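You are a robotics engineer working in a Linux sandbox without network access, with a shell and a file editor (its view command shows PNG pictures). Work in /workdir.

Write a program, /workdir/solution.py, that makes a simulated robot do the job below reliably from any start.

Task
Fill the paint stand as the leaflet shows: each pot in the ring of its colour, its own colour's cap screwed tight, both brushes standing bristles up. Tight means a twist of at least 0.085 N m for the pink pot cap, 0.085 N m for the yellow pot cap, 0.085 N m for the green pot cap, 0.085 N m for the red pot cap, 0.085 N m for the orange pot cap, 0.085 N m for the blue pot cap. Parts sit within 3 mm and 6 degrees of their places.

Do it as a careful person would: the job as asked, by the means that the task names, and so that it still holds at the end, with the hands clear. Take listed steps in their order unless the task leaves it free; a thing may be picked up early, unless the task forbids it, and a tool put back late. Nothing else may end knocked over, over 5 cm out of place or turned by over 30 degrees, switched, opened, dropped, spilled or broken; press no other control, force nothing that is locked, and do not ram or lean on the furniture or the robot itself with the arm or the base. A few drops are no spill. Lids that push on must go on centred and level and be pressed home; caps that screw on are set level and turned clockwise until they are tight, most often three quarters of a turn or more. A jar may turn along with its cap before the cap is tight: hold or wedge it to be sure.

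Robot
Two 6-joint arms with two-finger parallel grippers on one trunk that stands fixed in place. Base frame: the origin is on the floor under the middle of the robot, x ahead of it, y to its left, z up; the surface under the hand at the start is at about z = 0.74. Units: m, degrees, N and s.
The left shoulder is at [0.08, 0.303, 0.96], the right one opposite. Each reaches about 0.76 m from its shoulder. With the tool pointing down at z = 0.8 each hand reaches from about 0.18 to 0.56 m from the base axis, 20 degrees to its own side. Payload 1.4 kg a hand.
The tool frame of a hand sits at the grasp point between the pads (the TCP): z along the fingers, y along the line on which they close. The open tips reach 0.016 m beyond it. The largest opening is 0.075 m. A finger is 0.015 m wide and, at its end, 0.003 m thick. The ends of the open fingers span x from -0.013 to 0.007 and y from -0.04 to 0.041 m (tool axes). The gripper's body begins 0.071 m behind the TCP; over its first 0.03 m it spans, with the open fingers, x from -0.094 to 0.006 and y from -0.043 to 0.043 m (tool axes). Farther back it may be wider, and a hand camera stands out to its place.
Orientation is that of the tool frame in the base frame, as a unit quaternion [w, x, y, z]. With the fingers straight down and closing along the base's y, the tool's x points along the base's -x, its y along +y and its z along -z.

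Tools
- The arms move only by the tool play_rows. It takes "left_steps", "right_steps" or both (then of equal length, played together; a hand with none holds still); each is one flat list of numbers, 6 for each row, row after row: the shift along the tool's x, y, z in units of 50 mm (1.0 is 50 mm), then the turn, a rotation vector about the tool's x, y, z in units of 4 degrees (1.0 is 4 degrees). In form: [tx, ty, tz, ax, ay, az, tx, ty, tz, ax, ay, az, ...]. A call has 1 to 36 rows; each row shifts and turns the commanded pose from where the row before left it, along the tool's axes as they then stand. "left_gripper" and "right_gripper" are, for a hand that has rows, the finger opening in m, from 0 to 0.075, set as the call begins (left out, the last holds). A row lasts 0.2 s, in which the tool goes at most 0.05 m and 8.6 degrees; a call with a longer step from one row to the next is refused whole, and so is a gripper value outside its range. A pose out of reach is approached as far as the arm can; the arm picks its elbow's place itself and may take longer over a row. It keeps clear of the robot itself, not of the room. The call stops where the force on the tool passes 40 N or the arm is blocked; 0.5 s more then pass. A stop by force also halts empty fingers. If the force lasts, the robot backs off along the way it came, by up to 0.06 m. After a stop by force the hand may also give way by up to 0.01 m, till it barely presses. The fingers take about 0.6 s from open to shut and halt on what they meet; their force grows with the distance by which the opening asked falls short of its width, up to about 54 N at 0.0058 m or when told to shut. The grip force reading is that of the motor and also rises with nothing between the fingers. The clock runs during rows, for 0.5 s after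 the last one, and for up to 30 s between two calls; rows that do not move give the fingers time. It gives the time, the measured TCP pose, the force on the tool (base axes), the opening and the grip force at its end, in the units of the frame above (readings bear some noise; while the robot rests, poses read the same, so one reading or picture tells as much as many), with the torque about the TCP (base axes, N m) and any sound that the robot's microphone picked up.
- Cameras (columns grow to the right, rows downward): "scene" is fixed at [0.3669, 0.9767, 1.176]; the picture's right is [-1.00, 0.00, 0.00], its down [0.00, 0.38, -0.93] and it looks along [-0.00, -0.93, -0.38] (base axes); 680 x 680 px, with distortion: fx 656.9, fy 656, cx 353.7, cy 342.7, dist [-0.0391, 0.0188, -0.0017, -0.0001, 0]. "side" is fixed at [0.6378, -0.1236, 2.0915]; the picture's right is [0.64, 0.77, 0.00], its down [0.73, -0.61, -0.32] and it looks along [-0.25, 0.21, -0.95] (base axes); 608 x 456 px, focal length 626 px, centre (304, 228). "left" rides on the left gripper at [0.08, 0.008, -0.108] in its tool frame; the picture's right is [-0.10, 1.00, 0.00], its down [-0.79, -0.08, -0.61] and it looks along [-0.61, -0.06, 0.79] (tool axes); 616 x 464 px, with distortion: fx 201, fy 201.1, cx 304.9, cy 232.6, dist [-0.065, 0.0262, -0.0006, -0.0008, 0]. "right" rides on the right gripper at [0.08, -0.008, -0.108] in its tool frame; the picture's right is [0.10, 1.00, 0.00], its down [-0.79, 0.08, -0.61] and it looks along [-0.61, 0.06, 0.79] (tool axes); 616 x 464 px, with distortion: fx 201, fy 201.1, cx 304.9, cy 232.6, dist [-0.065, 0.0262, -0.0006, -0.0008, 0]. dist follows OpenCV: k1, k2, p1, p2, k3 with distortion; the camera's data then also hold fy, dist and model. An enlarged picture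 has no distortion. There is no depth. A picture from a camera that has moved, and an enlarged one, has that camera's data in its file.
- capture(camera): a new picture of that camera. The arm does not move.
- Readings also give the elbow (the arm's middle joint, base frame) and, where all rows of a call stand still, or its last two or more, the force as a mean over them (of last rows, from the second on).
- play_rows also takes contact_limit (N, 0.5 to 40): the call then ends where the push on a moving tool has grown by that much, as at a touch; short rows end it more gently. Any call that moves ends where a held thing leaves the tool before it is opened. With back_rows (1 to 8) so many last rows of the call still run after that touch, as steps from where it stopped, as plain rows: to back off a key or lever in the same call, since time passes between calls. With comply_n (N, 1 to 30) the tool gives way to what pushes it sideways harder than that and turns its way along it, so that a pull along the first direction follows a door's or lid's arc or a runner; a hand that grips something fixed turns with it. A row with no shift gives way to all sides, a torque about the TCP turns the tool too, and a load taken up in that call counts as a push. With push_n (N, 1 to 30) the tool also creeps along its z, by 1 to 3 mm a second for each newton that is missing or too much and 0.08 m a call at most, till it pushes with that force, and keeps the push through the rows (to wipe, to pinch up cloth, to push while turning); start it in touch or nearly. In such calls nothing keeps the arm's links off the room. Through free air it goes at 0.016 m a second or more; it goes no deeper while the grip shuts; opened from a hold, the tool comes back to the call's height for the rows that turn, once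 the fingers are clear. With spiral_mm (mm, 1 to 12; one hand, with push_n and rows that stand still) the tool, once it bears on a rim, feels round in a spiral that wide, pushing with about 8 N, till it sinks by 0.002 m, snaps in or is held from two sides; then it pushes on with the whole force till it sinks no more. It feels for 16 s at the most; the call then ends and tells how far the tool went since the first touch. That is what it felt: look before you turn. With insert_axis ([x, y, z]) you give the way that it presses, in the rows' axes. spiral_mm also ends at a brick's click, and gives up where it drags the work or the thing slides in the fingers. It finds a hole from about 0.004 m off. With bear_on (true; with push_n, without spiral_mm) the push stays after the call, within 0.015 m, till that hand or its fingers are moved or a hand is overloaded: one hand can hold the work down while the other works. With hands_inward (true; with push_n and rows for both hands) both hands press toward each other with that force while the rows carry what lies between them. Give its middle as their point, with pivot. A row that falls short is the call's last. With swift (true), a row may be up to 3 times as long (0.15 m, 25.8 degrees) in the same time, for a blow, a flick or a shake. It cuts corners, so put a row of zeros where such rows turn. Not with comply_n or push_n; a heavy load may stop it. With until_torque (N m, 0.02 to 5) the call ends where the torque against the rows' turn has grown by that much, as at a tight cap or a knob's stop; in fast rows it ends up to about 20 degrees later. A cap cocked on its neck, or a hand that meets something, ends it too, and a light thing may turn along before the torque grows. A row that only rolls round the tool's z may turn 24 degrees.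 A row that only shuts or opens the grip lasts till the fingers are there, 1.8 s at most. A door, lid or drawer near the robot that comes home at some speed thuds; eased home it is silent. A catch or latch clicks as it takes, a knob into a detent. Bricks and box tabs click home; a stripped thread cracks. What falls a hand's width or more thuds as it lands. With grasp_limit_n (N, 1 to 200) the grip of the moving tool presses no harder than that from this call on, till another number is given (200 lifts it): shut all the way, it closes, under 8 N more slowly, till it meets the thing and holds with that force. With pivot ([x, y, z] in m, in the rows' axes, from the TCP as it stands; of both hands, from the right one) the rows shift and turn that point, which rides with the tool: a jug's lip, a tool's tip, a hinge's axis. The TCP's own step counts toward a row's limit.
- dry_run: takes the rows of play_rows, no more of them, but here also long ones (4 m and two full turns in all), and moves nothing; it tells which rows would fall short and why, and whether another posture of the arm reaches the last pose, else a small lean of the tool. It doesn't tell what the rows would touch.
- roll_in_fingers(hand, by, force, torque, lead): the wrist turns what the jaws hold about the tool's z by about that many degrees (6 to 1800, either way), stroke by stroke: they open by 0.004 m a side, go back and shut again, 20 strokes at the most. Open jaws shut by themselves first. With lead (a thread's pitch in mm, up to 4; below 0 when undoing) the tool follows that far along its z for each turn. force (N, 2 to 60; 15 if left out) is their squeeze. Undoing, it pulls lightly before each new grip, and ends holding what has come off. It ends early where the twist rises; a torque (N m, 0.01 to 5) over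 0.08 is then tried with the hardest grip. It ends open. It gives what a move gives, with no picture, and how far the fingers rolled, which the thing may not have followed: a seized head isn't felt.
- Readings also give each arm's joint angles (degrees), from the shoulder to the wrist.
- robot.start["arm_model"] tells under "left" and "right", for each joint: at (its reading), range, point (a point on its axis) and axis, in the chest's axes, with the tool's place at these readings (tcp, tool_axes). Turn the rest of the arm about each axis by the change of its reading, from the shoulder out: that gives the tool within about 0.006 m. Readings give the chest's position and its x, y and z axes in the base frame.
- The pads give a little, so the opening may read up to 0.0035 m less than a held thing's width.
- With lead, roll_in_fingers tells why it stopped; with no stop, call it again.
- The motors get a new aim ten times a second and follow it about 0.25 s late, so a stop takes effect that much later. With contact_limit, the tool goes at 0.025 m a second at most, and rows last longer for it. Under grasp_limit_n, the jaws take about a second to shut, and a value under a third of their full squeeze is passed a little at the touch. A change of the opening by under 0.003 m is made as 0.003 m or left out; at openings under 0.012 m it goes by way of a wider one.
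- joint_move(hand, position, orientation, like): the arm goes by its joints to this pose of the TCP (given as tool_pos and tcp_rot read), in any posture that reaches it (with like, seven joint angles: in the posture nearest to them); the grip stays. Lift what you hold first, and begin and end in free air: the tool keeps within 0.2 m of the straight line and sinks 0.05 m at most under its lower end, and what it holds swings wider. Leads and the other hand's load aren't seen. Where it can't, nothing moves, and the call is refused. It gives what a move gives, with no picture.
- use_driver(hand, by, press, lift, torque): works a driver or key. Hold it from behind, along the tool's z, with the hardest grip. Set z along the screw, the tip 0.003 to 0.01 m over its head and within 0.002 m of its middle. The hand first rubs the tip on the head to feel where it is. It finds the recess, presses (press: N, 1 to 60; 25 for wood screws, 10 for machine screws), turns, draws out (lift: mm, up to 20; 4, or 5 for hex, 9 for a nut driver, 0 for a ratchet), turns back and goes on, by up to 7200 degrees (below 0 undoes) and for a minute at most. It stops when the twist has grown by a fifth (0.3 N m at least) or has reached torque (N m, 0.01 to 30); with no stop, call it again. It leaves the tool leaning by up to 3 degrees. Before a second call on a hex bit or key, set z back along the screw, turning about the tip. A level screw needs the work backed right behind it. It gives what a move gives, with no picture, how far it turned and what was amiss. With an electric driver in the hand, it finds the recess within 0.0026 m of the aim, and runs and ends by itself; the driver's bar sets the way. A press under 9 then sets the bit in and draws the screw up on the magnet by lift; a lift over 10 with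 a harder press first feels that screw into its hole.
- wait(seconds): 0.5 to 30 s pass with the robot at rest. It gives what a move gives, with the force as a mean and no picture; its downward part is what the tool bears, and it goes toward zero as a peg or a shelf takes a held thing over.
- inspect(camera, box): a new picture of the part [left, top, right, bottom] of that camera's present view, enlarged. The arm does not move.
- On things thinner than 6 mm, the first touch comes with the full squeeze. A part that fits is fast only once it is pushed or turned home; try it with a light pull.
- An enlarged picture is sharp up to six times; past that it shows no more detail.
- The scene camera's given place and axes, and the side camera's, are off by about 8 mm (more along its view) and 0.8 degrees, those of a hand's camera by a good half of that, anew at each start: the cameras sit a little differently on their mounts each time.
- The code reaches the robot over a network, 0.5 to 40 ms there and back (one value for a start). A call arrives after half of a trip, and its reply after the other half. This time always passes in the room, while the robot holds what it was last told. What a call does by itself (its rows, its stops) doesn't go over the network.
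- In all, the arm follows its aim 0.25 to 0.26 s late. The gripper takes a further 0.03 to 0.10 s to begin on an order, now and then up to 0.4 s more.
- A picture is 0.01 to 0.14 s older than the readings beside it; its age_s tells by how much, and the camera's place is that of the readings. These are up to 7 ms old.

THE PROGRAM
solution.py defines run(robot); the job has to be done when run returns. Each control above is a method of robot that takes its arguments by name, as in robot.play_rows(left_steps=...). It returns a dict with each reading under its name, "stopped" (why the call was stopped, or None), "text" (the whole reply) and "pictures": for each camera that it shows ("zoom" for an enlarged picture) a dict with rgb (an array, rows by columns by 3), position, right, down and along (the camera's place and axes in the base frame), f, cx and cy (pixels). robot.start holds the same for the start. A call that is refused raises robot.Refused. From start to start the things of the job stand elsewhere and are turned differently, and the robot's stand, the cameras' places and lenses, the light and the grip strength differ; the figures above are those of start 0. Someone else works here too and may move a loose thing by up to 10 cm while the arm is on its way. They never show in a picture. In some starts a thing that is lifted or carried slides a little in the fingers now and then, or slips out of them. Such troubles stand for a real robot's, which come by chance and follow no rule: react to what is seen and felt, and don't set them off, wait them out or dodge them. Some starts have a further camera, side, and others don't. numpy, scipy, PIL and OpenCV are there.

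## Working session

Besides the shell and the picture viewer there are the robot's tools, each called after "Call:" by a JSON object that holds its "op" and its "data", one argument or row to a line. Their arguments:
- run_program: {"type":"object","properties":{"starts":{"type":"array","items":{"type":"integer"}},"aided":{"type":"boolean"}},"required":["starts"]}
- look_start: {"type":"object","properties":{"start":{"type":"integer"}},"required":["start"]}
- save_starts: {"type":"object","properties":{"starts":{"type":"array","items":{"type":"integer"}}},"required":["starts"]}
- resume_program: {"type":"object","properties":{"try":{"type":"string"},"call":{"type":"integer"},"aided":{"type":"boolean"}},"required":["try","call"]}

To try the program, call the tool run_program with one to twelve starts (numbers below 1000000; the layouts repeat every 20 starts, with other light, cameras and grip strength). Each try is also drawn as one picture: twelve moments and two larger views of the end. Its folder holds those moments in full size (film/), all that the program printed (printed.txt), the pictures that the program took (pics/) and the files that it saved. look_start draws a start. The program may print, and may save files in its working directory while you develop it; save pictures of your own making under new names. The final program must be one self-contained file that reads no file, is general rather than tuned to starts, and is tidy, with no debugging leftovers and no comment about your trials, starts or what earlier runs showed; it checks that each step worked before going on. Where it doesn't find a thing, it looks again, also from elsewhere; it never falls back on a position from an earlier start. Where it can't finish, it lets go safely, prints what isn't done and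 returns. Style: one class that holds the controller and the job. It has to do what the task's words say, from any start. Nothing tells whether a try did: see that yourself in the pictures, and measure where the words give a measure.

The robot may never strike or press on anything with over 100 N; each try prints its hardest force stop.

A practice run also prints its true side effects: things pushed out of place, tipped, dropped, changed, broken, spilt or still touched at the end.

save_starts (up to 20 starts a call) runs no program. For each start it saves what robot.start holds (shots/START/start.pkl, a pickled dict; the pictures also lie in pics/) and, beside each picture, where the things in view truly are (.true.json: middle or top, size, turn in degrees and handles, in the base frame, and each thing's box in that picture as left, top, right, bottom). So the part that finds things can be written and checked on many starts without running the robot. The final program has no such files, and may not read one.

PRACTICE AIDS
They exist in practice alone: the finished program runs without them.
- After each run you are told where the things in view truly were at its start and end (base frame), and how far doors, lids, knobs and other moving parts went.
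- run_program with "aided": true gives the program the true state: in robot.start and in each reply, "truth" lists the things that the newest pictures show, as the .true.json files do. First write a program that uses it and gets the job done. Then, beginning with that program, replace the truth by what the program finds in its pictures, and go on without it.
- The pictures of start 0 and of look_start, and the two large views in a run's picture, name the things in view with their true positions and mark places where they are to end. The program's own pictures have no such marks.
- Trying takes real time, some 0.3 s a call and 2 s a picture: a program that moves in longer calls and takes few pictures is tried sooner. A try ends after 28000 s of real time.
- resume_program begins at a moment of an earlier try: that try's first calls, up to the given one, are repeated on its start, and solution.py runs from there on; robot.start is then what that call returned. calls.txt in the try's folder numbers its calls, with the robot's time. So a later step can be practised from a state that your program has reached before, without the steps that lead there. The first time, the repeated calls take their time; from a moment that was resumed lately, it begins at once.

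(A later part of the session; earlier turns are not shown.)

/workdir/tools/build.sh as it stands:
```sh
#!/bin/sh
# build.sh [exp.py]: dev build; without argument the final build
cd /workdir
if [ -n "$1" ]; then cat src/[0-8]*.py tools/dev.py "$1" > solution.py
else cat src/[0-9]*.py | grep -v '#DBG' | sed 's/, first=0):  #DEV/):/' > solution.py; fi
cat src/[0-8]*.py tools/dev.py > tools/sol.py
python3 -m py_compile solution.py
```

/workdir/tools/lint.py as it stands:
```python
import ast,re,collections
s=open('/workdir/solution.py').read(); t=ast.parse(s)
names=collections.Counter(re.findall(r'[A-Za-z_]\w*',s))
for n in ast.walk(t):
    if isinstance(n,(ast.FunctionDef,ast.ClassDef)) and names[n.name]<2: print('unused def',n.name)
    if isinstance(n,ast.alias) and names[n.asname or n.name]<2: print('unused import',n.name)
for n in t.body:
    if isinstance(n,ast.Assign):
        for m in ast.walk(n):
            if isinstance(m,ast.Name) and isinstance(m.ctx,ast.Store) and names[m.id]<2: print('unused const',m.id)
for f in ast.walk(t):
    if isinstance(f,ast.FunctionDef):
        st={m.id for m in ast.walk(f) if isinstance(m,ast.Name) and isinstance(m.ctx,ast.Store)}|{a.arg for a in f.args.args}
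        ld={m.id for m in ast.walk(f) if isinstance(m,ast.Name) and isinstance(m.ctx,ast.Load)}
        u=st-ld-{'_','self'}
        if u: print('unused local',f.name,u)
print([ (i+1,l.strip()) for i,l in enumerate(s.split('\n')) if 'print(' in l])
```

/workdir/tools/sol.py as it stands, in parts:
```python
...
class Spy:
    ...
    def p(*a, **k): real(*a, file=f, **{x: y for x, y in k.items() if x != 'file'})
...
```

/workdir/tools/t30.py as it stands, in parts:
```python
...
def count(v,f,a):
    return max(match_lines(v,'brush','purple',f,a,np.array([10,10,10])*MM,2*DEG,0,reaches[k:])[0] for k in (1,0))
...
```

Call:
{"op": "run_program", "data": {
  "starts": [730,750,722,725,733,729,736,727],
  "aided": true
}}

```text
start 730: the program ran to its end; ended at 1182 s after 730 calls; force stops 0; side effects: none; picture: runs/069_start730/film.png
truly, at the start (base frame, m): paint stand middle [0.579, -0.087, 0.757], turned 20.0 degrees; pink paint pot middle [0.639, 0.259, 0.763], turned -52.0 degrees; yellow paint pot middle [0.482, 0.292, 0.763], turned -152.0 degrees; green paint pot middle [0.519, 0.223, 0.763], turned -94.0 degrees; red paint pot middle [0.62, 0.171, 0.763], turned -27.0 degrees; orange paint pot middle [0.463, 0.204, 0.763], turned -127.0 degrees; blue paint pot middle [0.56, 0.275, 0.763], turned -102.0 degrees; chubby brush middle [0.513, -0.407, 0.762], turned -90.0 degrees; chubby brush middle [0.512, -0.453, 0.762], turned -90.0 degrees; pink pot cap middle [0.449, -0.357, 0.751], turned -130.0 degrees; yellow pot cap middle [0.601, -0.359, 0.751], turned -50.0 degrees; green pot cap middle [0.509, -0.304, 0.751], turned -110.0 degrees; red pot cap middle [0.433, -0.303, 0.751], turned -150.0 degrees; orange pot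 cap middle [0.525, -0.358, 0.751], turned -90.0 degrees; blue pot cap middle [0.585, -0.304, 0.751], turned -70.0 degrees; cap tray middle [0.517, -0.372, 0.75], turned -90.0 degrees
truly, at the end (base frame, m): paint stand middle [0.58, -0.086, 0.757], turned 20.0 degrees; pink paint pot middle [0.508, -0.076, 0.779], turned 77.0 degrees; yellow paint pot middle [0.567, -0.055, 0.779], turned 5.0 degrees; green paint pot middle [0.627, -0.033, 0.779], turned 17.0 degrees; red paint pot middle [0.531, -0.14, 0.779], turned 111.0 degrees; orange paint pot middle [0.591, -0.118, 0.779], turned 8.0 degrees; blue paint pot middle [0.651, -0.096, 0.779], turned -8.0 degrees; chubby brush middle [0.513, -0.407, 0.762], turned -90.0 degrees; chubby brush middle [0.512, -0.453, 0.762], turned -90.0 degrees; pink pot cap middle [0.508, -0.076, 0.794], turned 119.0 degrees; yellow pot cap middle [0.567, -0.055, 0.794], turned -180.0 degrees; green pot cap middle [0.627, -0.033, 0.794], turned 105.0 degrees; red pot cap middle [0.531, -0.14, 0.794], turned 76.0 degrees; orange pot cap middle [0.591, -0.118, 0.794], turned 145.0 degrees; blue pot cap middle [0.651, -0.096, 0.794], turned 132.0 degrees; cap tray middle [0.517, -0.372, 0.75], turned -90.0 degrees
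DONE 12 []

start 750: the program ran to its end; ended at 1182 s after 735 calls; force stops 0; side effects: none; picture: runs/069_start750/film.png
truly, at the start (base frame, m): paint stand middle [0.579, -0.087, 0.757], turned 20.0 degrees; pink paint pot middle [0.639, 0.259, 0.763], turned -52.0 degrees; yellow paint pot middle [0.482, 0.292, 0.763], turned -152.0 degrees; green paint pot middle [0.519, 0.223, 0.763], turned -94.0 degrees; red paint pot middle [0.62, 0.171, 0.763], turned -27.0 degrees; orange paint pot middle [0.463, 0.204, 0.763], turned -127.0 degrees; blue paint pot middle [0.56, 0.275, 0.763], turned -102.0 degrees; chubby brush middle [0.513, -0.407, 0.762], turned -90.0 degrees; chubby brush middle [0.512, -0.453, 0.762], turned -90.0 degrees; pink pot cap middle [0.449, -0.357, 0.751], turned -130.0 degrees; yellow pot cap middle [0.601, -0.359, 0.751], turned -50.0 degrees; green pot cap middle [0.509, -0.304, 0.751], turned -110.0 degrees; red pot cap middle [0.433, -0.303, 0.751], turned -150.0 degrees; orange pot cap middle [0.525, -0.358, 0.751], turned -90.0 degrees; blue pot cap middle [0.585, -0.304, 0.751], turned -70.0 degrees; cap tray middle [0.517, -0.372, 0.75], turned -90.0 degrees
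truly, at the end (base frame, m): paint stand middle [0.58, -0.086, 0.757], turned 20.0 degrees; pink paint pot middle [0.508, -0.076, 0.779], turned 77.0 degrees; yellow paint pot middle [0.568, -0.054, 0.779], turned 17.0 degrees; green paint pot middle [0.628, -0.033, 0.779], turned 25.0 degrees; red paint pot middle [0.532, -0.14, 0.779], turned 103.0 degrees; orange paint pot middle [0.591, -0.118, 0.779], turned 7.0 degrees; blue paint pot middle [0.65, -0.096, 0.779], turned 43.0 degrees; chubby brush middle [0.513, -0.407, 0.762], turned -90.0 degrees; chubby brush middle [0.512, -0.453, 0.762], turned -90.0 degrees; pink pot cap middle [0.508, -0.076, 0.794], turned 128.0 degrees; yellow pot cap middle [0.568, -0.054, 0.794], turned -140.0 degrees; green pot cap middle [0.628, -0.033, 0.794], turned 90.0 degrees; red pot cap middle [0.532, -0.14, 0.794], turned 75.0 degrees; orange pot cap middle [0.591, -0.118, 0.794], turned 96.0 degrees; blue pot cap middle [0.65, -0.096, 0.794], turned -177.0 degrees; cap tray middle [0.517, -0.372, 0.75], turned -90.0 degrees
DONE 12 [(259, 'green cap is not seen well')]

start 722: the program ran to its end; ended at 1252 s after 721 calls; force stops 0; side effects: none; picture: runs/069_start722/film.png
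truly, at the start (base frame, m): paint stand middle [0.534, -0.04, 0.757], turned 13.0 degrees; pink paint pot middle [0.597, 0.34, 0.763], turned -36.0 degrees; yellow paint pot middle [0.438, 0.328, 0.763], turned -136.0 degrees; green paint pot middle [0.509, 0.258, 0.763], turned 117.0 degrees; red paint pot middle [0.604, 0.251, 0.763], turned -11.0 degrees; orange paint pot middle [0.444, 0.238, 0.763], turned -111.0 degrees; blue paint pot middle [0.494, 0.331, 0.763], turned 20.0 degrees; chubby brush middle [0.531, -0.35, 0.762], turned -90.0 degrees; chubby brush middle [0.531, -0.396, 0.762], turned -90.0 degrees; pink pot cap middle [0.467, -0.301, 0.751], turned -130.0 degrees; yellow pot cap middle [0.619, -0.301, 0.751], turned -50.0 degrees; green pot cap middle [0.527, -0.247, 0.751], turned -110.0 degrees; red pot cap middle [0.451, -0.247, 0.751], turned -150.0 degrees; orange pot cap middle [0.543, -0.301, 0.751], turned -90.0 degrees; blue pot cap middle [0.603, -0.247, 0.751], turned -70.0 degrees; pot tray middle [0.521, 0.289, 0.747], turned -86.0 degrees
truly, at the end (base frame, m): paint stand middle [0.535, -0.04, 0.757], turned 13.0 degrees; pink paint pot middle [0.465, -0.02, 0.779], turned 95.0 degrees; yellow paint pot middle [0.528, -0.006, 0.779], turned 146.0 degrees; green paint pot middle [0.591, 0.008, 0.779], turned -77.0 degrees; red paint pot middle [0.48, -0.087, 0.779], turned 120.0 degrees; orange paint pot middle [0.543, -0.072, 0.779], turned 27.0 degrees; blue paint pot middle [0.606, -0.058, 0.779], turned 92.0 degrees; chubby brush middle [0.531, -0.35, 0.762], turned -90.0 degrees; chubby brush middle [0.531, -0.396, 0.762], turned -90.0 degrees; pink pot cap middle [0.465, -0.02, 0.794], turned 149.0 degrees; yellow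 pot cap middle [0.528, -0.006, 0.794], turned 18.0 degrees; green pot cap middle [0.591, 0.008, 0.794], turned 158.0 degrees; red pot cap middle [0.48, -0.087, 0.794], turned 75.0 degrees; orange pot cap middle [0.543, -0.072, 0.794], turned 90.0 degrees; blue pot cap middle [0.606, -0.058, 0.794], turned 112.0 degrees; cap tray middle [0.535, -0.315, 0.75], turned -90.0 degrees
DONE 12 [(419, 'pink cap is not seen well')]

start 725: the program ran to its end; ended at 1251 s after 771 calls; force stops 0; side effects: none; picture: runs/069_start725/film.png
truly, at the start (base frame, m): paint stand middle [0.571, -0.091, 0.757], turned 160.0 degrees; pink paint pot middle [0.583, 0.3, 0.763], turned -22.0 degrees; yellow paint pot middle [0.431, 0.25, 0.763], turned -122.0 degrees; green paint pot middle [0.553, 0.209, 0.763], turned 56.0 degrees; red paint pot middle [0.611, 0.215, 0.763], turned 3.0 degrees; orange paint pot middle [0.459, 0.165, 0.763], turned -97.0 degrees; blue paint pot middle [0.507, 0.275, 0.763], turned -72.0 degrees; chubby brush middle [0.51, -0.396, 0.762], turned -88.0 degrees; chubby brush middle [0.511, -0.442, 0.762], turned -88.0 degrees; pink pot cap middle [0.444, -0.349, 0.751], turned -128.0 degrees; yellow pot cap middle [0.596, -0.344, 0.751], turned -48.0 degrees; green pot cap middle [0.502, -0.293, 0.751], turned -108.0 degrees; red pot cap middle [0.426, -0.296, 0.751], turned -148.0 degrees; orange pot cap middle [0.52, -0.347, 0.751], turned -88.0 degrees; blue pot cap middle [0.578, -0.291, 0.751], turned -68.0 degrees; pot tray middle [0.521, 0.232, 0.747], turned -72.0 degrees
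truly, at the end (base frame, m): paint stand middle [0.572, -0.09, 0.757], turned 160.0 degrees; pink paint pot middle [0.621, -0.144, 0.779], turned 115.0 degrees; yellow paint pot middle [0.56, -0.123, 0.779], turned 4.0 degrees; green paint pot middle [0.5, -0.1, 0.779], turned 172.0 degrees; red paint pot middle [0.645, -0.08, 0.779], turned 145.0 degrees; orange paint pot middle [0.584, -0.058, 0.779], turned 53.0 degrees; blue paint pot middle [0.523, -0.036, 0.779], turned 63.0 degrees; chubby brush middle [0.51, -0.396, 0.762], turned -88.0 degrees; chubby brush middle [0.511, -0.442, 0.762], turned -88.0 degrees; pink pot cap middle [0.621, -0.144, 0.794], turned 147.0 degrees; yellow pot cap middle [0.56, -0.123, 0.794], turned -158.0 degrees; green pot cap middle [0.5, -0.1, 0.794], turned 136.0 degrees; red pot cap middle [0.645, -0.08, 0.794], turned 99.0 degrees; orange pot cap middle [0.584, -0.058, 0.794], turned -172.0 degrees; blue pot cap middle [0.523, -0.036, 0.794], turned 168.0 degrees; cap tray middle [0.513, -0.361, 0.75], turned -88.0 degrees
DONE 12 []

start 733: the program ran to its end; ended at 1221 s after 711 calls; force stops 0; side effects: none; picture: runs/069_start733/film.png
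truly, at the start (base frame, m): paint stand middle [0.571, -0.016, 0.757], turned -78.0 degrees; pink paint pot middle [0.579, 0.327, 0.763], turned -41.0 degrees; yellow paint pot middle [0.419, 0.331, 0.763], turned -141.0 degrees; green paint pot middle [0.486, 0.261, 0.763], turned -23.0 degrees; red paint pot middle [0.577, 0.237, 0.763], turned -16.0 degrees; orange paint pot middle [0.417, 0.241, 0.763], turned -116.0 degrees; blue paint pot middle [0.499, 0.329, 0.763], turned -91.0 degrees; chubby brush middle [0.464, -0.352, 0.762], turned -93.0 degrees; chubby brush middle [0.461, -0.398, 0.762], turned -93.0 degrees; pink pot cap middle [0.403, -0.3, 0.751], turned -133.0 degrees; yellow pot cap middle [0.555, -0.308, 0.751], turned -53.0 degrees; green pot cap middle [0.466, -0.249, 0.751], turned -113.0 degrees; red pot cap middle [0.39, -0.245, 0.751], turned -153.0 degrees; orange pot cap middle [0.479, -0.304, 0.751], turned -93.0 degrees; blue pot cap middle [0.542, -0.254, 0.751], turned -73.0 degrees; cap tray middle [0.47, -0.318, 0.75], turned -93.0 degrees
truly, at the end (base frame, m): paint stand middle [0.573, -0.016, 0.757], turned -78.0 degrees; pink paint pot middle [0.593, 0.054, 0.779], turned 57.0 degrees; yellow paint pot middle [0.605, -0.009, 0.779], turned -1.0 degrees; green paint pot middle [0.619, -0.071, 0.779], turned 93.0 degrees; red paint pot middle [0.525, 0.04, 0.779], turned 125.0 degrees; orange paint pot middle [0.539, -0.023, 0.779], turned 21.0 degrees; blue paint pot middle [0.554, -0.085, 0.779], turned 35.0 degrees; chubby brush middle [0.464, -0.352, 0.762], turned -93.0 degrees; chubby brush middle [0.462, -0.398, 0.762], turned -93.0 degrees; pink pot cap middle [0.593, 0.054, 0.794], turned 68.0 degrees;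 yellow pot cap middle [0.605, -0.009, 0.794], turned -138.0 degrees; green pot cap middle [0.619, -0.071, 0.794], turned 118.0 degrees; red pot cap middle [0.525, 0.04, 0.794], turned 80.0 degrees; orange pot cap middle [0.539, -0.023, 0.794], turned -169.0 degrees; blue pot cap middle [0.554, -0.085, 0.794], turned 154.0 degrees; cap tray middle [0.471, -0.317, 0.75], turned -93.0 degrees
DONE 12 []

start 729: the program ran to its end; ended at 1373 s after 813 calls; force stops 0; side effects: none; picture: runs/069_start729/film.png
truly, at the start (base frame, m): paint stand middle [0.575, 0.038, 0.757], turned -24.0 degrees; pink paint pot middle [0.606, 0.385, 0.763], turned -32.0 degrees; yellow paint pot middle [0.447, 0.362, 0.763], turned -132.0 degrees; green paint pot middle [0.533, 0.274, 0.763], turned -15.0 degrees; red paint pot middle [0.618, 0.296, 0.763], turned -7.0 degrees; orange paint pot middle [0.46, 0.273, 0.763], turned -107.0 degrees; blue paint pot middle [0.526, 0.338, 0.763], turned 112.0 degrees; chubby brush middle [0.53, -0.295, 0.762], turned -87.0 degrees; chubby brush middle [0.532, -0.341, 0.762], turned -87.0 degrees; pink pot cap middle [0.464, -0.249, 0.751], turned -127.0 degrees; yellow pot cap middle [0.616, -0.242, 0.751], turned -47.0 degrees; green pot cap middle [0.521, -0.192, 0.751], turned -107.0 degrees; red pot cap middle [0.445, -0.195, 0.751], turned -147.0 degrees; orange pot cap middle [0.54, -0.245, 0.751], turned -87.0 degrees; blue pot cap middle [0.597, -0.189, 0.751], turned -67.0 degrees; cap tray middle [0.532, -0.26, 0.75], turned -87.0 degrees
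truly, at the end (base frame, m): paint stand middle [0.576, 0.037, 0.757], turned -24.0 degrees; pink paint pot middle [0.532, 0.094, 0.779], turned 97.0 degrees; yellow paint pot middle [0.59, 0.069, 0.779], turned 30.0 degrees; green paint pot middle [0.649, 0.042, 0.779], turned 160.0 degrees; red paint pot middle [0.505, 0.032, 0.779], turned 126.0 degrees; orange paint pot middle [0.563, 0.006, 0.779], turned -12.0 degrees; blue paint pot middle [0.62, -0.02, 0.779], turned -132.0 degrees; chubby brush middle [0.53, -0.295, 0.762], turned -88.0 degrees; chubby brush middle [0.532, -0.341, 0.762], turned -88.0 degrees; pink pot cap middle [0.532, 0.094, 0.794], turned 145.0 degrees; yellow pot cap middle [0.59, 0.069, 0.794], turned -110.0 degrees; green pot cap middle [0.649, 0.042, 0.794], turned 176.0 degrees; red pot cap middle [0.505, 0.032, 0.794], turned 80.0 degrees; orange pot cap middle [0.563, 0.006, 0.794], turned 54.0 degrees; blue pot cap middle [0.62, -0.02, 0.794], turned 163.0 degrees; blue plug middle [0.627, -0.537, 0.746], turned -90.0 degrees
DONE 12 [(163, 'blue pot is not seen well')]

start 736: the program ran to its end; ended at 1210 s after 716 calls; force stops 0; side effects: none; picture: runs/069_start736/film.png
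truly, at the start (base frame, m): paint stand middle [0.328, -0.01, 0.757], turned -149.0 degrees; pink paint pot middle [0.415, 0.307, 0.763], turned -47.0 degrees; yellow paint pot middle [0.256, 0.325, 0.763], turned -147.0 degrees; green paint pot middle [0.344, 0.257, 0.763], turned -55.0 degrees; red paint pot middle [0.405, 0.217, 0.763], turned -22.0 degrees; orange paint pot middle [0.246, 0.236, 0.763], turned -122.0 degrees; blue paint pot middle [0.336, 0.316, 0.763], turned -97.0 degrees; chubby brush middle [0.328, -0.35, 0.762], turned -86.0 degrees; chubby brush middle [0.331, -0.396, 0.762], turned -86.0 degrees; pink pot cap middle [0.26, -0.306, 0.751], turned -126.0 degrees; yellow pot cap middle [0.412, -0.295, 0.751], turned -46.0 degrees; green pot cap middle [0.316, -0.248, 0.751], turned -106.0 degrees; red pot cap middle [0.24, -0.254, 0.751], turned -146.0 degrees; orange pot cap middle [0.336, -0.301, 0.751], turned -86.0 degrees; blue pot cap middle [0.391, -0.242, 0.751], turned -66.0 degrees; pot tray middle [0.33, 0.271, 0.747], turned -97.0 degrees
truly, at the end (base frame, m): paint stand middle [0.329, -0.01, 0.757], turned -149.0 degrees; pink paint pot middle [0.402, -0.007, 0.779], turned 86.0 degrees; yellow paint pot middle [0.347, -0.04, 0.779], turned -99.0 degrees; green paint pot middle [0.291, -0.071, 0.779], turned 69.0 degrees; red paint pot middle [0.367, 0.052, 0.779], turned 115.0 degrees; orange paint pot middle [0.312, 0.019, 0.779], turned 128.0 degrees; blue paint pot middle [0.257, -0.014, 0.779], turned 12.0 degrees; chubby brush middle [0.327, -0.35, 0.762], turned -86.0 degrees; chubby brush middle [0.331, -0.396, 0.762], turned -86.0 degrees; pink pot cap middle [0.402, -0.007, 0.794], turned -165.0 degrees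; yellow pot cap middle [0.347, -0.04, 0.794], turned -138.0 degrees; green pot cap middle [0.291, -0.071, 0.794], turned 161.0 degrees; red pot cap middle [0.367, 0.052, 0.794], turned 18.0 degrees; orange pot cap middle [0.312, 0.019, 0.794], turned -166.0 degrees; blue pot cap middle [0.257, -0.014, 0.794], turned -146.0 degrees; green plug middle [0.427, -0.527, 0.746], turned -90.0 degrees
DONE 12 []

start 727: the program ran to its end; ended at 1161 s after 699 calls; force stops 0; side effects: none; picture: runs/069_start727/film.png
truly, at the start (base frame, m): paint stand middle [0.451, -0.024, 0.757], turned -21.0 degrees; pink paint pot middle [0.512, 0.343, 0.763], turned -36.0 degrees; yellow paint pot middle [0.353, 0.331, 0.763], turned -136.0 degrees; green paint pot middle [0.454, 0.236, 0.763], turned -65.0 degrees; red paint pot middle [0.519, 0.254, 0.763], turned -11.0 degrees; orange paint pot middle [0.359, 0.241, 0.763], turned -111.0 degrees; blue paint pot middle [0.45, 0.323, 0.763], turned 121.0 degrees; chubby brush middle [0.438, -0.353, 0.762], turned -88.0 degrees; chubby brush middle [0.44, -0.399, 0.762], turned -88.0 degrees; pink pot cap middle [0.373, -0.306, 0.751], turned -128.0 degrees; yellow pot cap middle [0.525, -0.302, 0.751], turned -48.0 degrees; green pot cap middle [0.431, -0.251, 0.751], turned -108.0 degrees; red pot cap middle [0.355, -0.253, 0.751], turned -148.0 degrees; orange pot cap middle [0.449, -0.304, 0.751], turned -88.0 degrees; blue pot cap middle [0.507, -0.248, 0.751], turned -68.0 degrees; pot tray middle [0.436, 0.292, 0.747], turned -86.0 degrees
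truly, at the end (base frame, m): paint stand middle [0.453, -0.025, 0.757], turned -21.0 degrees; pink paint pot middle [0.405, 0.03, 0.779], turned -7.0 degrees; yellow paint pot middle [0.465, 0.007, 0.779], turned -4.0 degrees; green paint pot middle [0.524, -0.015, 0.779], turned -24.0 degrees; red paint pot middle [0.381, -0.034, 0.779], turned 112.0 degrees; orange paint pot middle [0.44, -0.056, 0.779], turned 26.0 degrees; blue paint pot middle [0.501, -0.078, 0.779], turned -109.0 degrees; chubby brush middle [0.438, -0.353, 0.762], turned -88.0 degrees; chubby brush middle [0.44, -0.399, 0.762], turned -88.0 degrees; pink pot cap middle [0.405, 0.03, 0.794], turned 35.0 degrees; yellow pot cap middle [0.465, 0.007, 0.794], turned -147.0 degrees; green pot cap middle [0.524, -0.015, 0.794], turned 41.0 degrees; red pot cap middle [0.381, -0.034, 0.794], turned 86.0 degrees; orange pot cap middle [0.44, -0.056, 0.794], turned -168.0 degrees; blue pot cap middle [0.501, -0.078, 0.794], turned 161.0 degrees; green plug middle [0.527, -0.527, 0.746], turned -90.0 degrees
DONE 12 [(308, 'yellow cap is not seen well')]
```

```bash
cd /workdir; cp ck/solution_v6.py solution.py
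cat > tools/strokes.py <<'E'
import re,glob,sys,numpy as np
allz=[];none=0
for f in sorted(glob.glob(f'/workdir/runs/{sys.argv[1]}*/log.txt')):
    t=open(f).read()
    for m in re.finditer(r'^ON (\d+) (\w+) (\d+) (\d+) \(\'rel (-?\d+).*?(?=^OFF|^=====|^ON |\Z)',t,re.S|re.M):
        b=m.group(0); name=re.findall(r'===== (\w+)',t[:m.start()])[-1]
        P=re.findall(r'PADS \d+ (None|\[.*?\]) (\d+) \(\'rel (-?\d+)',b)
        tw=[float(x) for x in re.findall(r'STROKE .*?\] \[.*?, .*?, (.*?)\]',b)]
        el=[int(x) for x in re.findall(r'START (\d+)',b)]
        z=[None if p[0]=='None' else float(p[0][1:-1].split()[2]) for p in P]
        rel=[int(m.group(5))]+[int(p[2]) for p in P]
        d=[(a-c+90)%360-90 for a,c in zip(rel,rel[1:])]
        ex=re.findall(r'EXAMINE .*?\[(.*?)\]',b)
        allz+=[v for v in z if v is not None]; none+=z.count(None)
        print(f.split('_start')[1][:3],name[:3],m.group(2)[0],m.group(3),m.group(4),'el',min(el),min(int(p[1]) for p in P),'turn',sum(d),d[-4:],'z',' '.join('-' if v is None else '%.0f'%v for v in z),'tw',' '.join('%d'%round(100*v) for v in tw),'end',ex and ex[-1].split()[2])
print(len(allz),none,np.percentile(allz,[0,1,5,50,95,99,100]))
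E
python3 tools/strokes.py 069
```

```text
722 gre l 40 80 el 51 50 turn 321 [77, 77, 12, 0] z -2 -2 -2 -3 -1 0 tw 11 10 8 14 19 15 end 0.1
722 yel r 30 100 el 54 53 turn 318 [23, 0, 0, -1] z 1 -1 -2 -3 0 -1 0 tw 0 -2 1 8 13 10 14 end -0.1
722 pin l 25 100 el 47 76 turn 317 [99, 100, 21, -1] z 0 -2 -3 -1 -1 tw 10 9 12 18 18 end 0.2
722 blu r 40 90 el 49 47 turn 322 [87, 58, 0, -1] z -1 -1 -2 -2 -2 -1 tw 4 -1 1 8 13 12 end 0.1
722 ora r 25 100 el 56 55 turn 323 [99, 98, 27, 0] z -0 -1 -1 -3 -1 tw 1 -2 2 12 14 end -0.1
722 red r 15 100 el 73 73 turn 317 [99, 99, 19, 1] z 1 -1 -0 -2 -1 tw 3 1 5 12 13 end -0.5
725 gre r 15 100 el 71 70 turn 320 [102, 99, 20, 0] z -1 -0 -1 -1 -1 tw 2 2 5 20 13 end -0.3
725 yel r 25 100 el 62 60 turn 321 [99, 99, 25, 1] z -2 -0 -2 -1 -1 tw -1 4 8 13 14 end -0.1
725 pin r 35 95 el 46 50 turn 321 [92, 95, 40, 0] z -1 -2 -2 -2 -2 tw 5 2 7 13 17 end -0.1
725 blu r 25 100 el 60 59 turn 319 [100, 98, 24, 0] z -2 -0 1 -1 -1 tw 0 2 2 16 13 end -0.1
725 ora r 30 80 el 51 48 turn 316 [80, 75, 1, 0] z -0 -3 -1 -2 -2 -2 tw 2 2 7 12 15 10 end 0.1
725 red r 40 60 el 49 47 turn 306 [58, 14, -1, 1] z 0 -3 -1 -2 -2 -2 -0 -2 tw 5 4 4 2 6 14 11 15 end -0.4
727 gre r 25 100 el 53 51 turn 320 [99, 21, 0, 0] z -1 0 0 -1 -0 -0 tw 2 3 4 10 17 15 end 0.3
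727 yel l 25 100 el 49 80 turn 321 [100, 99, 25, -1] z -1 -2 -1 -1 -1 tw 2 -1 1 15 19 end 0.
727 pin l 15 100 el 83 85 turn 318 [98, 22, 0, 0] z -2 -1 -1 -1 0 1 tw -2 2 3 16 10 13 end -0.1
727 blu r 15 100 el 66 64 turn 316 [99, 99, 18, 1] z -0 -1 -1 -0 -0 tw 2 7 7 17 16 end -0.1
727 ora r 15 100 el 83 82 turn 319 [100, 98, 21, 1] z -2 -1 -2 -2 -1 tw 3 2 9 15 14 end -0.2
727 red l 15 100 el 73 75 turn 317 [99, 100, 19, 0] z -1 -0 -2 -0 -0 tw 0 -1 4 16 15 end 0.2
729 gre l 45 60 el 46 47 turn 314 [57, 23, 0, 0] z -2 -2 -3 -1 -1 -1 -1 -1 tw 9 10 9 7 13 20 22 24 end -0.2
729 yel l 35 95 el 51 48 turn 314 [94, 90, 36, 1] z -4 0 0 -1 0 tw 8 8 7 32 20 end -0.2
729 pin l 20 100 el 60 61 turn 317 [99, 99, 18, 1] z -1 -1 -2 -2 -1 tw 4 3 9 15 17 end -0.4
729 blu r 40 70 el 47 46 turn 318 [67, 49, -1, 0] z -3 -1 -2 -3 -2 -1 0 tw 10 9 5 5 20 16 21 end -0.2
729 ora l 35 90 el 49 50 turn 320 [89, 52, 1, 0] z 2 -1 -2 -2 -3 1 tw 6 7 8 17 17 23 end -0.1
729 red l 20 100 el 58 59 turn 319 [99, 100, 22, 0] z -3 -0 -1 0 0 tw 4 5 9 13 12 end -0.
730 gre r 40 75 el 44 46 turn 318 [73, 18, 7, -1] z -6 -1 -1 0 1 0 -2 tw 8 4 7 7 18 21 17 end -0.1
730 yel r 25 95 el 50 49 turn 319 [95, 93, 38, 0] z 0 -2 -2 -2 -2 tw 8 7 3 15 18 end -0.3
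730 pin r 15 100 el 70 67 turn 323 [100, 99, 24, 1] z -3 -1 -2 -1 -0 tw 6 10 11 19 15 end -0.
730 blu r 40 75 el 48 50 turn 316 [74, 24, 0, -1] z -4 -0 0 -2 -1 -2 -0 tw 10 7 5 4 12 18 15 end -0.1
730 ora r 25 100 el 52 47 turn 320 [98, 98, 27, 0] z -4 -1 -1 -2 -2 tw 9 7 11 18 17 end -0.
730 red r 15 100 el 71 68 turn 317 [99, 99, 20, -1] z -1 -2 -2 -2 -1 tw 7 9 8 21 22 end -0.
733 gre r 40 85 el 48 51 turn 319 [85, 66, 1, 0] z -1 -2 -3 -2 -0 -1 tw 9 5 6 15 22 26 end -0.1
733 yel r 40 70 el 49 46 turn 320 [69, 45, 0, 0] z -5 -0 -1 -1 -1 -2 1 tw 7 4 7 5 14 12 21 end -0.3
733 pin l 35 90 el 49 49 turn 317 [89, 53, 0, 0] z -1 -2 -2 -3 -1 1 tw 6 8 9 13 15 22 end -0.1
733 blu r 25 100 el 58 56 turn 319 [98, 99, 21, 1] z -1 -3 0 -1 0 tw 6 4 3 13 17 end 0.
733 ora r 30 100 el 57 55 turn 316 [99, 98, 20, -1] z -4 -1 -2 -1 -0 tw 8 9 9 14 16 end -0.1
733 red l 25 100 el 60 59 turn 315 [98, 98, 22, 0] z -4 0 -0 0 0 tw 2 2 6 13 19 end -0.2
736 gre r 15 75 el 122 125 turn 320 [75, 23, -1, 0] z -0 -0 1 -0 -0 1 1 tw 4 8 6 5 18 20 23 end 0.1
736 yel l 15 100 el 86 87 turn 321 [102, 99, 23, -1] z -1 -1 -1 -1 -1 tw 6 2 4 18 19 end 0.4
736 pin l 15 100 el 80 82 turn 317 [100, 99, 20, -1] z -2 -2 -2 -2 -1 tw 7 2 11 17 13 end -0.1
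736 blu l 0 55 el 92 95 turn 322 [51, 0, 0, 0] z 1 2 1 1 -1 -0 1 1 2 tw 0 4 3 1 0 12 11 12 14 end 0.1
736 ora l 10 80 el 104 104 turn 317 [81, 76, 1, -1] z -1 -2 -3 -1 -1 0 tw 4 3 4 18 16 18 end -0.2
736 red l 15 100 el 103 103 turn 319 [101, 99, 19, 0] z -1 -1 -1 -1 -0 tw 2 8 9 14 16 end -0.
750 gre r 40 75 el 45 48 turn 319 [65, 33, 0, 1] z 2 -2 -4 2 -2 1 1 tw 6 7 6 7 15 16 17 end 0.
750 yel r 25 95 el 49 49 turn 319 [94, 94, 38, -1] z -4 1 0 1 1 tw 8 6 10 15 24 end 0.2
750 pin r 15 100 el 70 67 turn 318 [100, 99, 19, 1] z 1 -2 -1 -1 -0 tw 9 9 14 18 18 end -0.
750 blu r 40 80 el 47 45 turn 320 [77, 77, 9, 0] z -4 -1 -1 -2 -2 -0 tw 8 3 7 7 12 15 end -0.
750 ora r 25 100 el 51 49 turn 321 [99, 98, 27, 0] z -0 -2 -2 -2 -2 tw 6 9 5 18 16 end -0.2
750 red r 15 100 el 71 69 turn 321 [98, 99, 25, 0] z 0 -1 -1 -1 -2 tw 11 7 10 21 15 end -0.3
274 0 [-6.    -4.027 -2.8   -1.1    1.     1.927  2.4  ]
```

```bash
cd /workdir; tools/build.sh; python3 tools/lint.py; grep -n 'DBG\|DEV' solution.py; awk 'length>120' solution.py; wc -l solution.py; cp solution.py ck/solution_v7.py; rm -rf ck/src_v7; cp -r src ck/src_v7; diff ck/solution_v6.py solution.py
```

```text
unused def run
unused def __init__
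[(1758, 'print(f"Setback: {trouble}")'), (1799, 'print(f"Not done: {\', \'.join(undone)}." if undone else "The paint stand is filled.")')]
1803 solution.py
26c26
< LEAST_ELBOW = 38 * DEG
---
> LEAST_ELBOW, EASY_ELBOW = 38 * DEG, 46 * DEG
58c58
< RIM, THREAD_START, PITCH = 0.023, 0.017, 0.0025
---
> RIM, THREAD_START, PITCH, CAP_GRIP = 0.023, 0.017, 0.0025, 0.006
1297c1297
<                 cost += max(58 * DEG - elbow, 0) / (8 * DEG) + 3 * (elbow < LEAST_ELBOW + 8 * DEG)
---
>                 cost += max(58 * DEG - elbow, 0) / (8 * DEG) + 3 * (elbow < EASY_ELBOW)
1573c1573
<         if self.examine(part, hand) > 2 * MM and part.kind == "cap":
---
>         if self.examine(part, hand) > MM and part.kind == "cap":
1621c1621,1622
<                 if self.room(hand, cap, *grasp_pose(cap.foot, UP, *grasp, turn))[1] < 0.005:
---
>                 elbow, gap = self.room(hand, cap, *grasp_pose(cap.foot, UP, *grasp, turn))
>                 if elbow < EASY_ELBOW or gap < 0.005:
1627,1628c1628,1637
<     def stroke(self, hand, stops):
<         """Grips a cap and turns it while it wedges the pot in its well. Gives the twist at the end."""
---
>     def pads_sunk(self, hand, cap):
>         """How far the pads are seen to sit under their height on a cap."""
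>         p, R = self.pose(hand)
>         foot = p + R @ PAD - CAP_GRIP * UP
>         found = self.measure(hand, cap, foot, UP, (5, 5, 5)) or self.measure(hand, cap, foot, UP, WIDELY)
>         return 0.0 if found is None else found[0][2] - foot[2]
> 
>     def stroke(self, hand, cap, stops):
>         """Grips a cap and turns it while it wedges the pot in its well.
>         Gives the twist at the end, and how far the pads sit too low there."""
1635c1644
<             twist = self.now[hand + "_torque"][2]
---
>             twist, sunk = self.now[hand + "_torque"][2], self.pads_sunk(hand, cap)
1637c1646
<             return twist
---
>             return twist, sunk
1643c1652
<         hand, grasp, heading = self.best_stance(cap, [(0.006, tilt) for _, tilt in grasps("cap")], 25 * DEG)
---
>         hand, grasp, heading = self.best_stance(cap, [(CAP_GRIP, tilt) for _, tilt in grasps("cap")], 25 * DEG)
1660,1664c1669,1677
<         twists = []
<         while not cap.tight and len(twists) * (first - last) < MOST_TURN:
<             swing(last if twists else first, first)
<             twists.append(self.stroke(hand, arc(first, last)))
<             cap.spot[2] = max(cap.spot[2] - (first - last) / (2 * np.pi) * PITCH, SEAT["cap"])
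---
>         twists, lift = [], 0.0
>         for count in range(int(MOST_TURN / (first - last)) + 1):
>             swing(last if count else first, first, lift)
>             twist, sunk = self.stroke(hand, cap, arc(first, last, lift))
>             lift += np.clip(sunk / 2, -2 * MM, 4 * MM) * (abs(sunk) > 2.5 * MM)
>             # Fingers that reach down to the pot turn it too, so that such a stroke does not count.
>             if sunk < 4.5 * MM:
>                 twists.append(twist)
>                 cap.spot[2] = max(cap.spot[2] - (first - last) / (2 * np.pi) * PITCH, SEAT["cap"])
1665a1679,1680
>             if cap.tight:
>                 break
```

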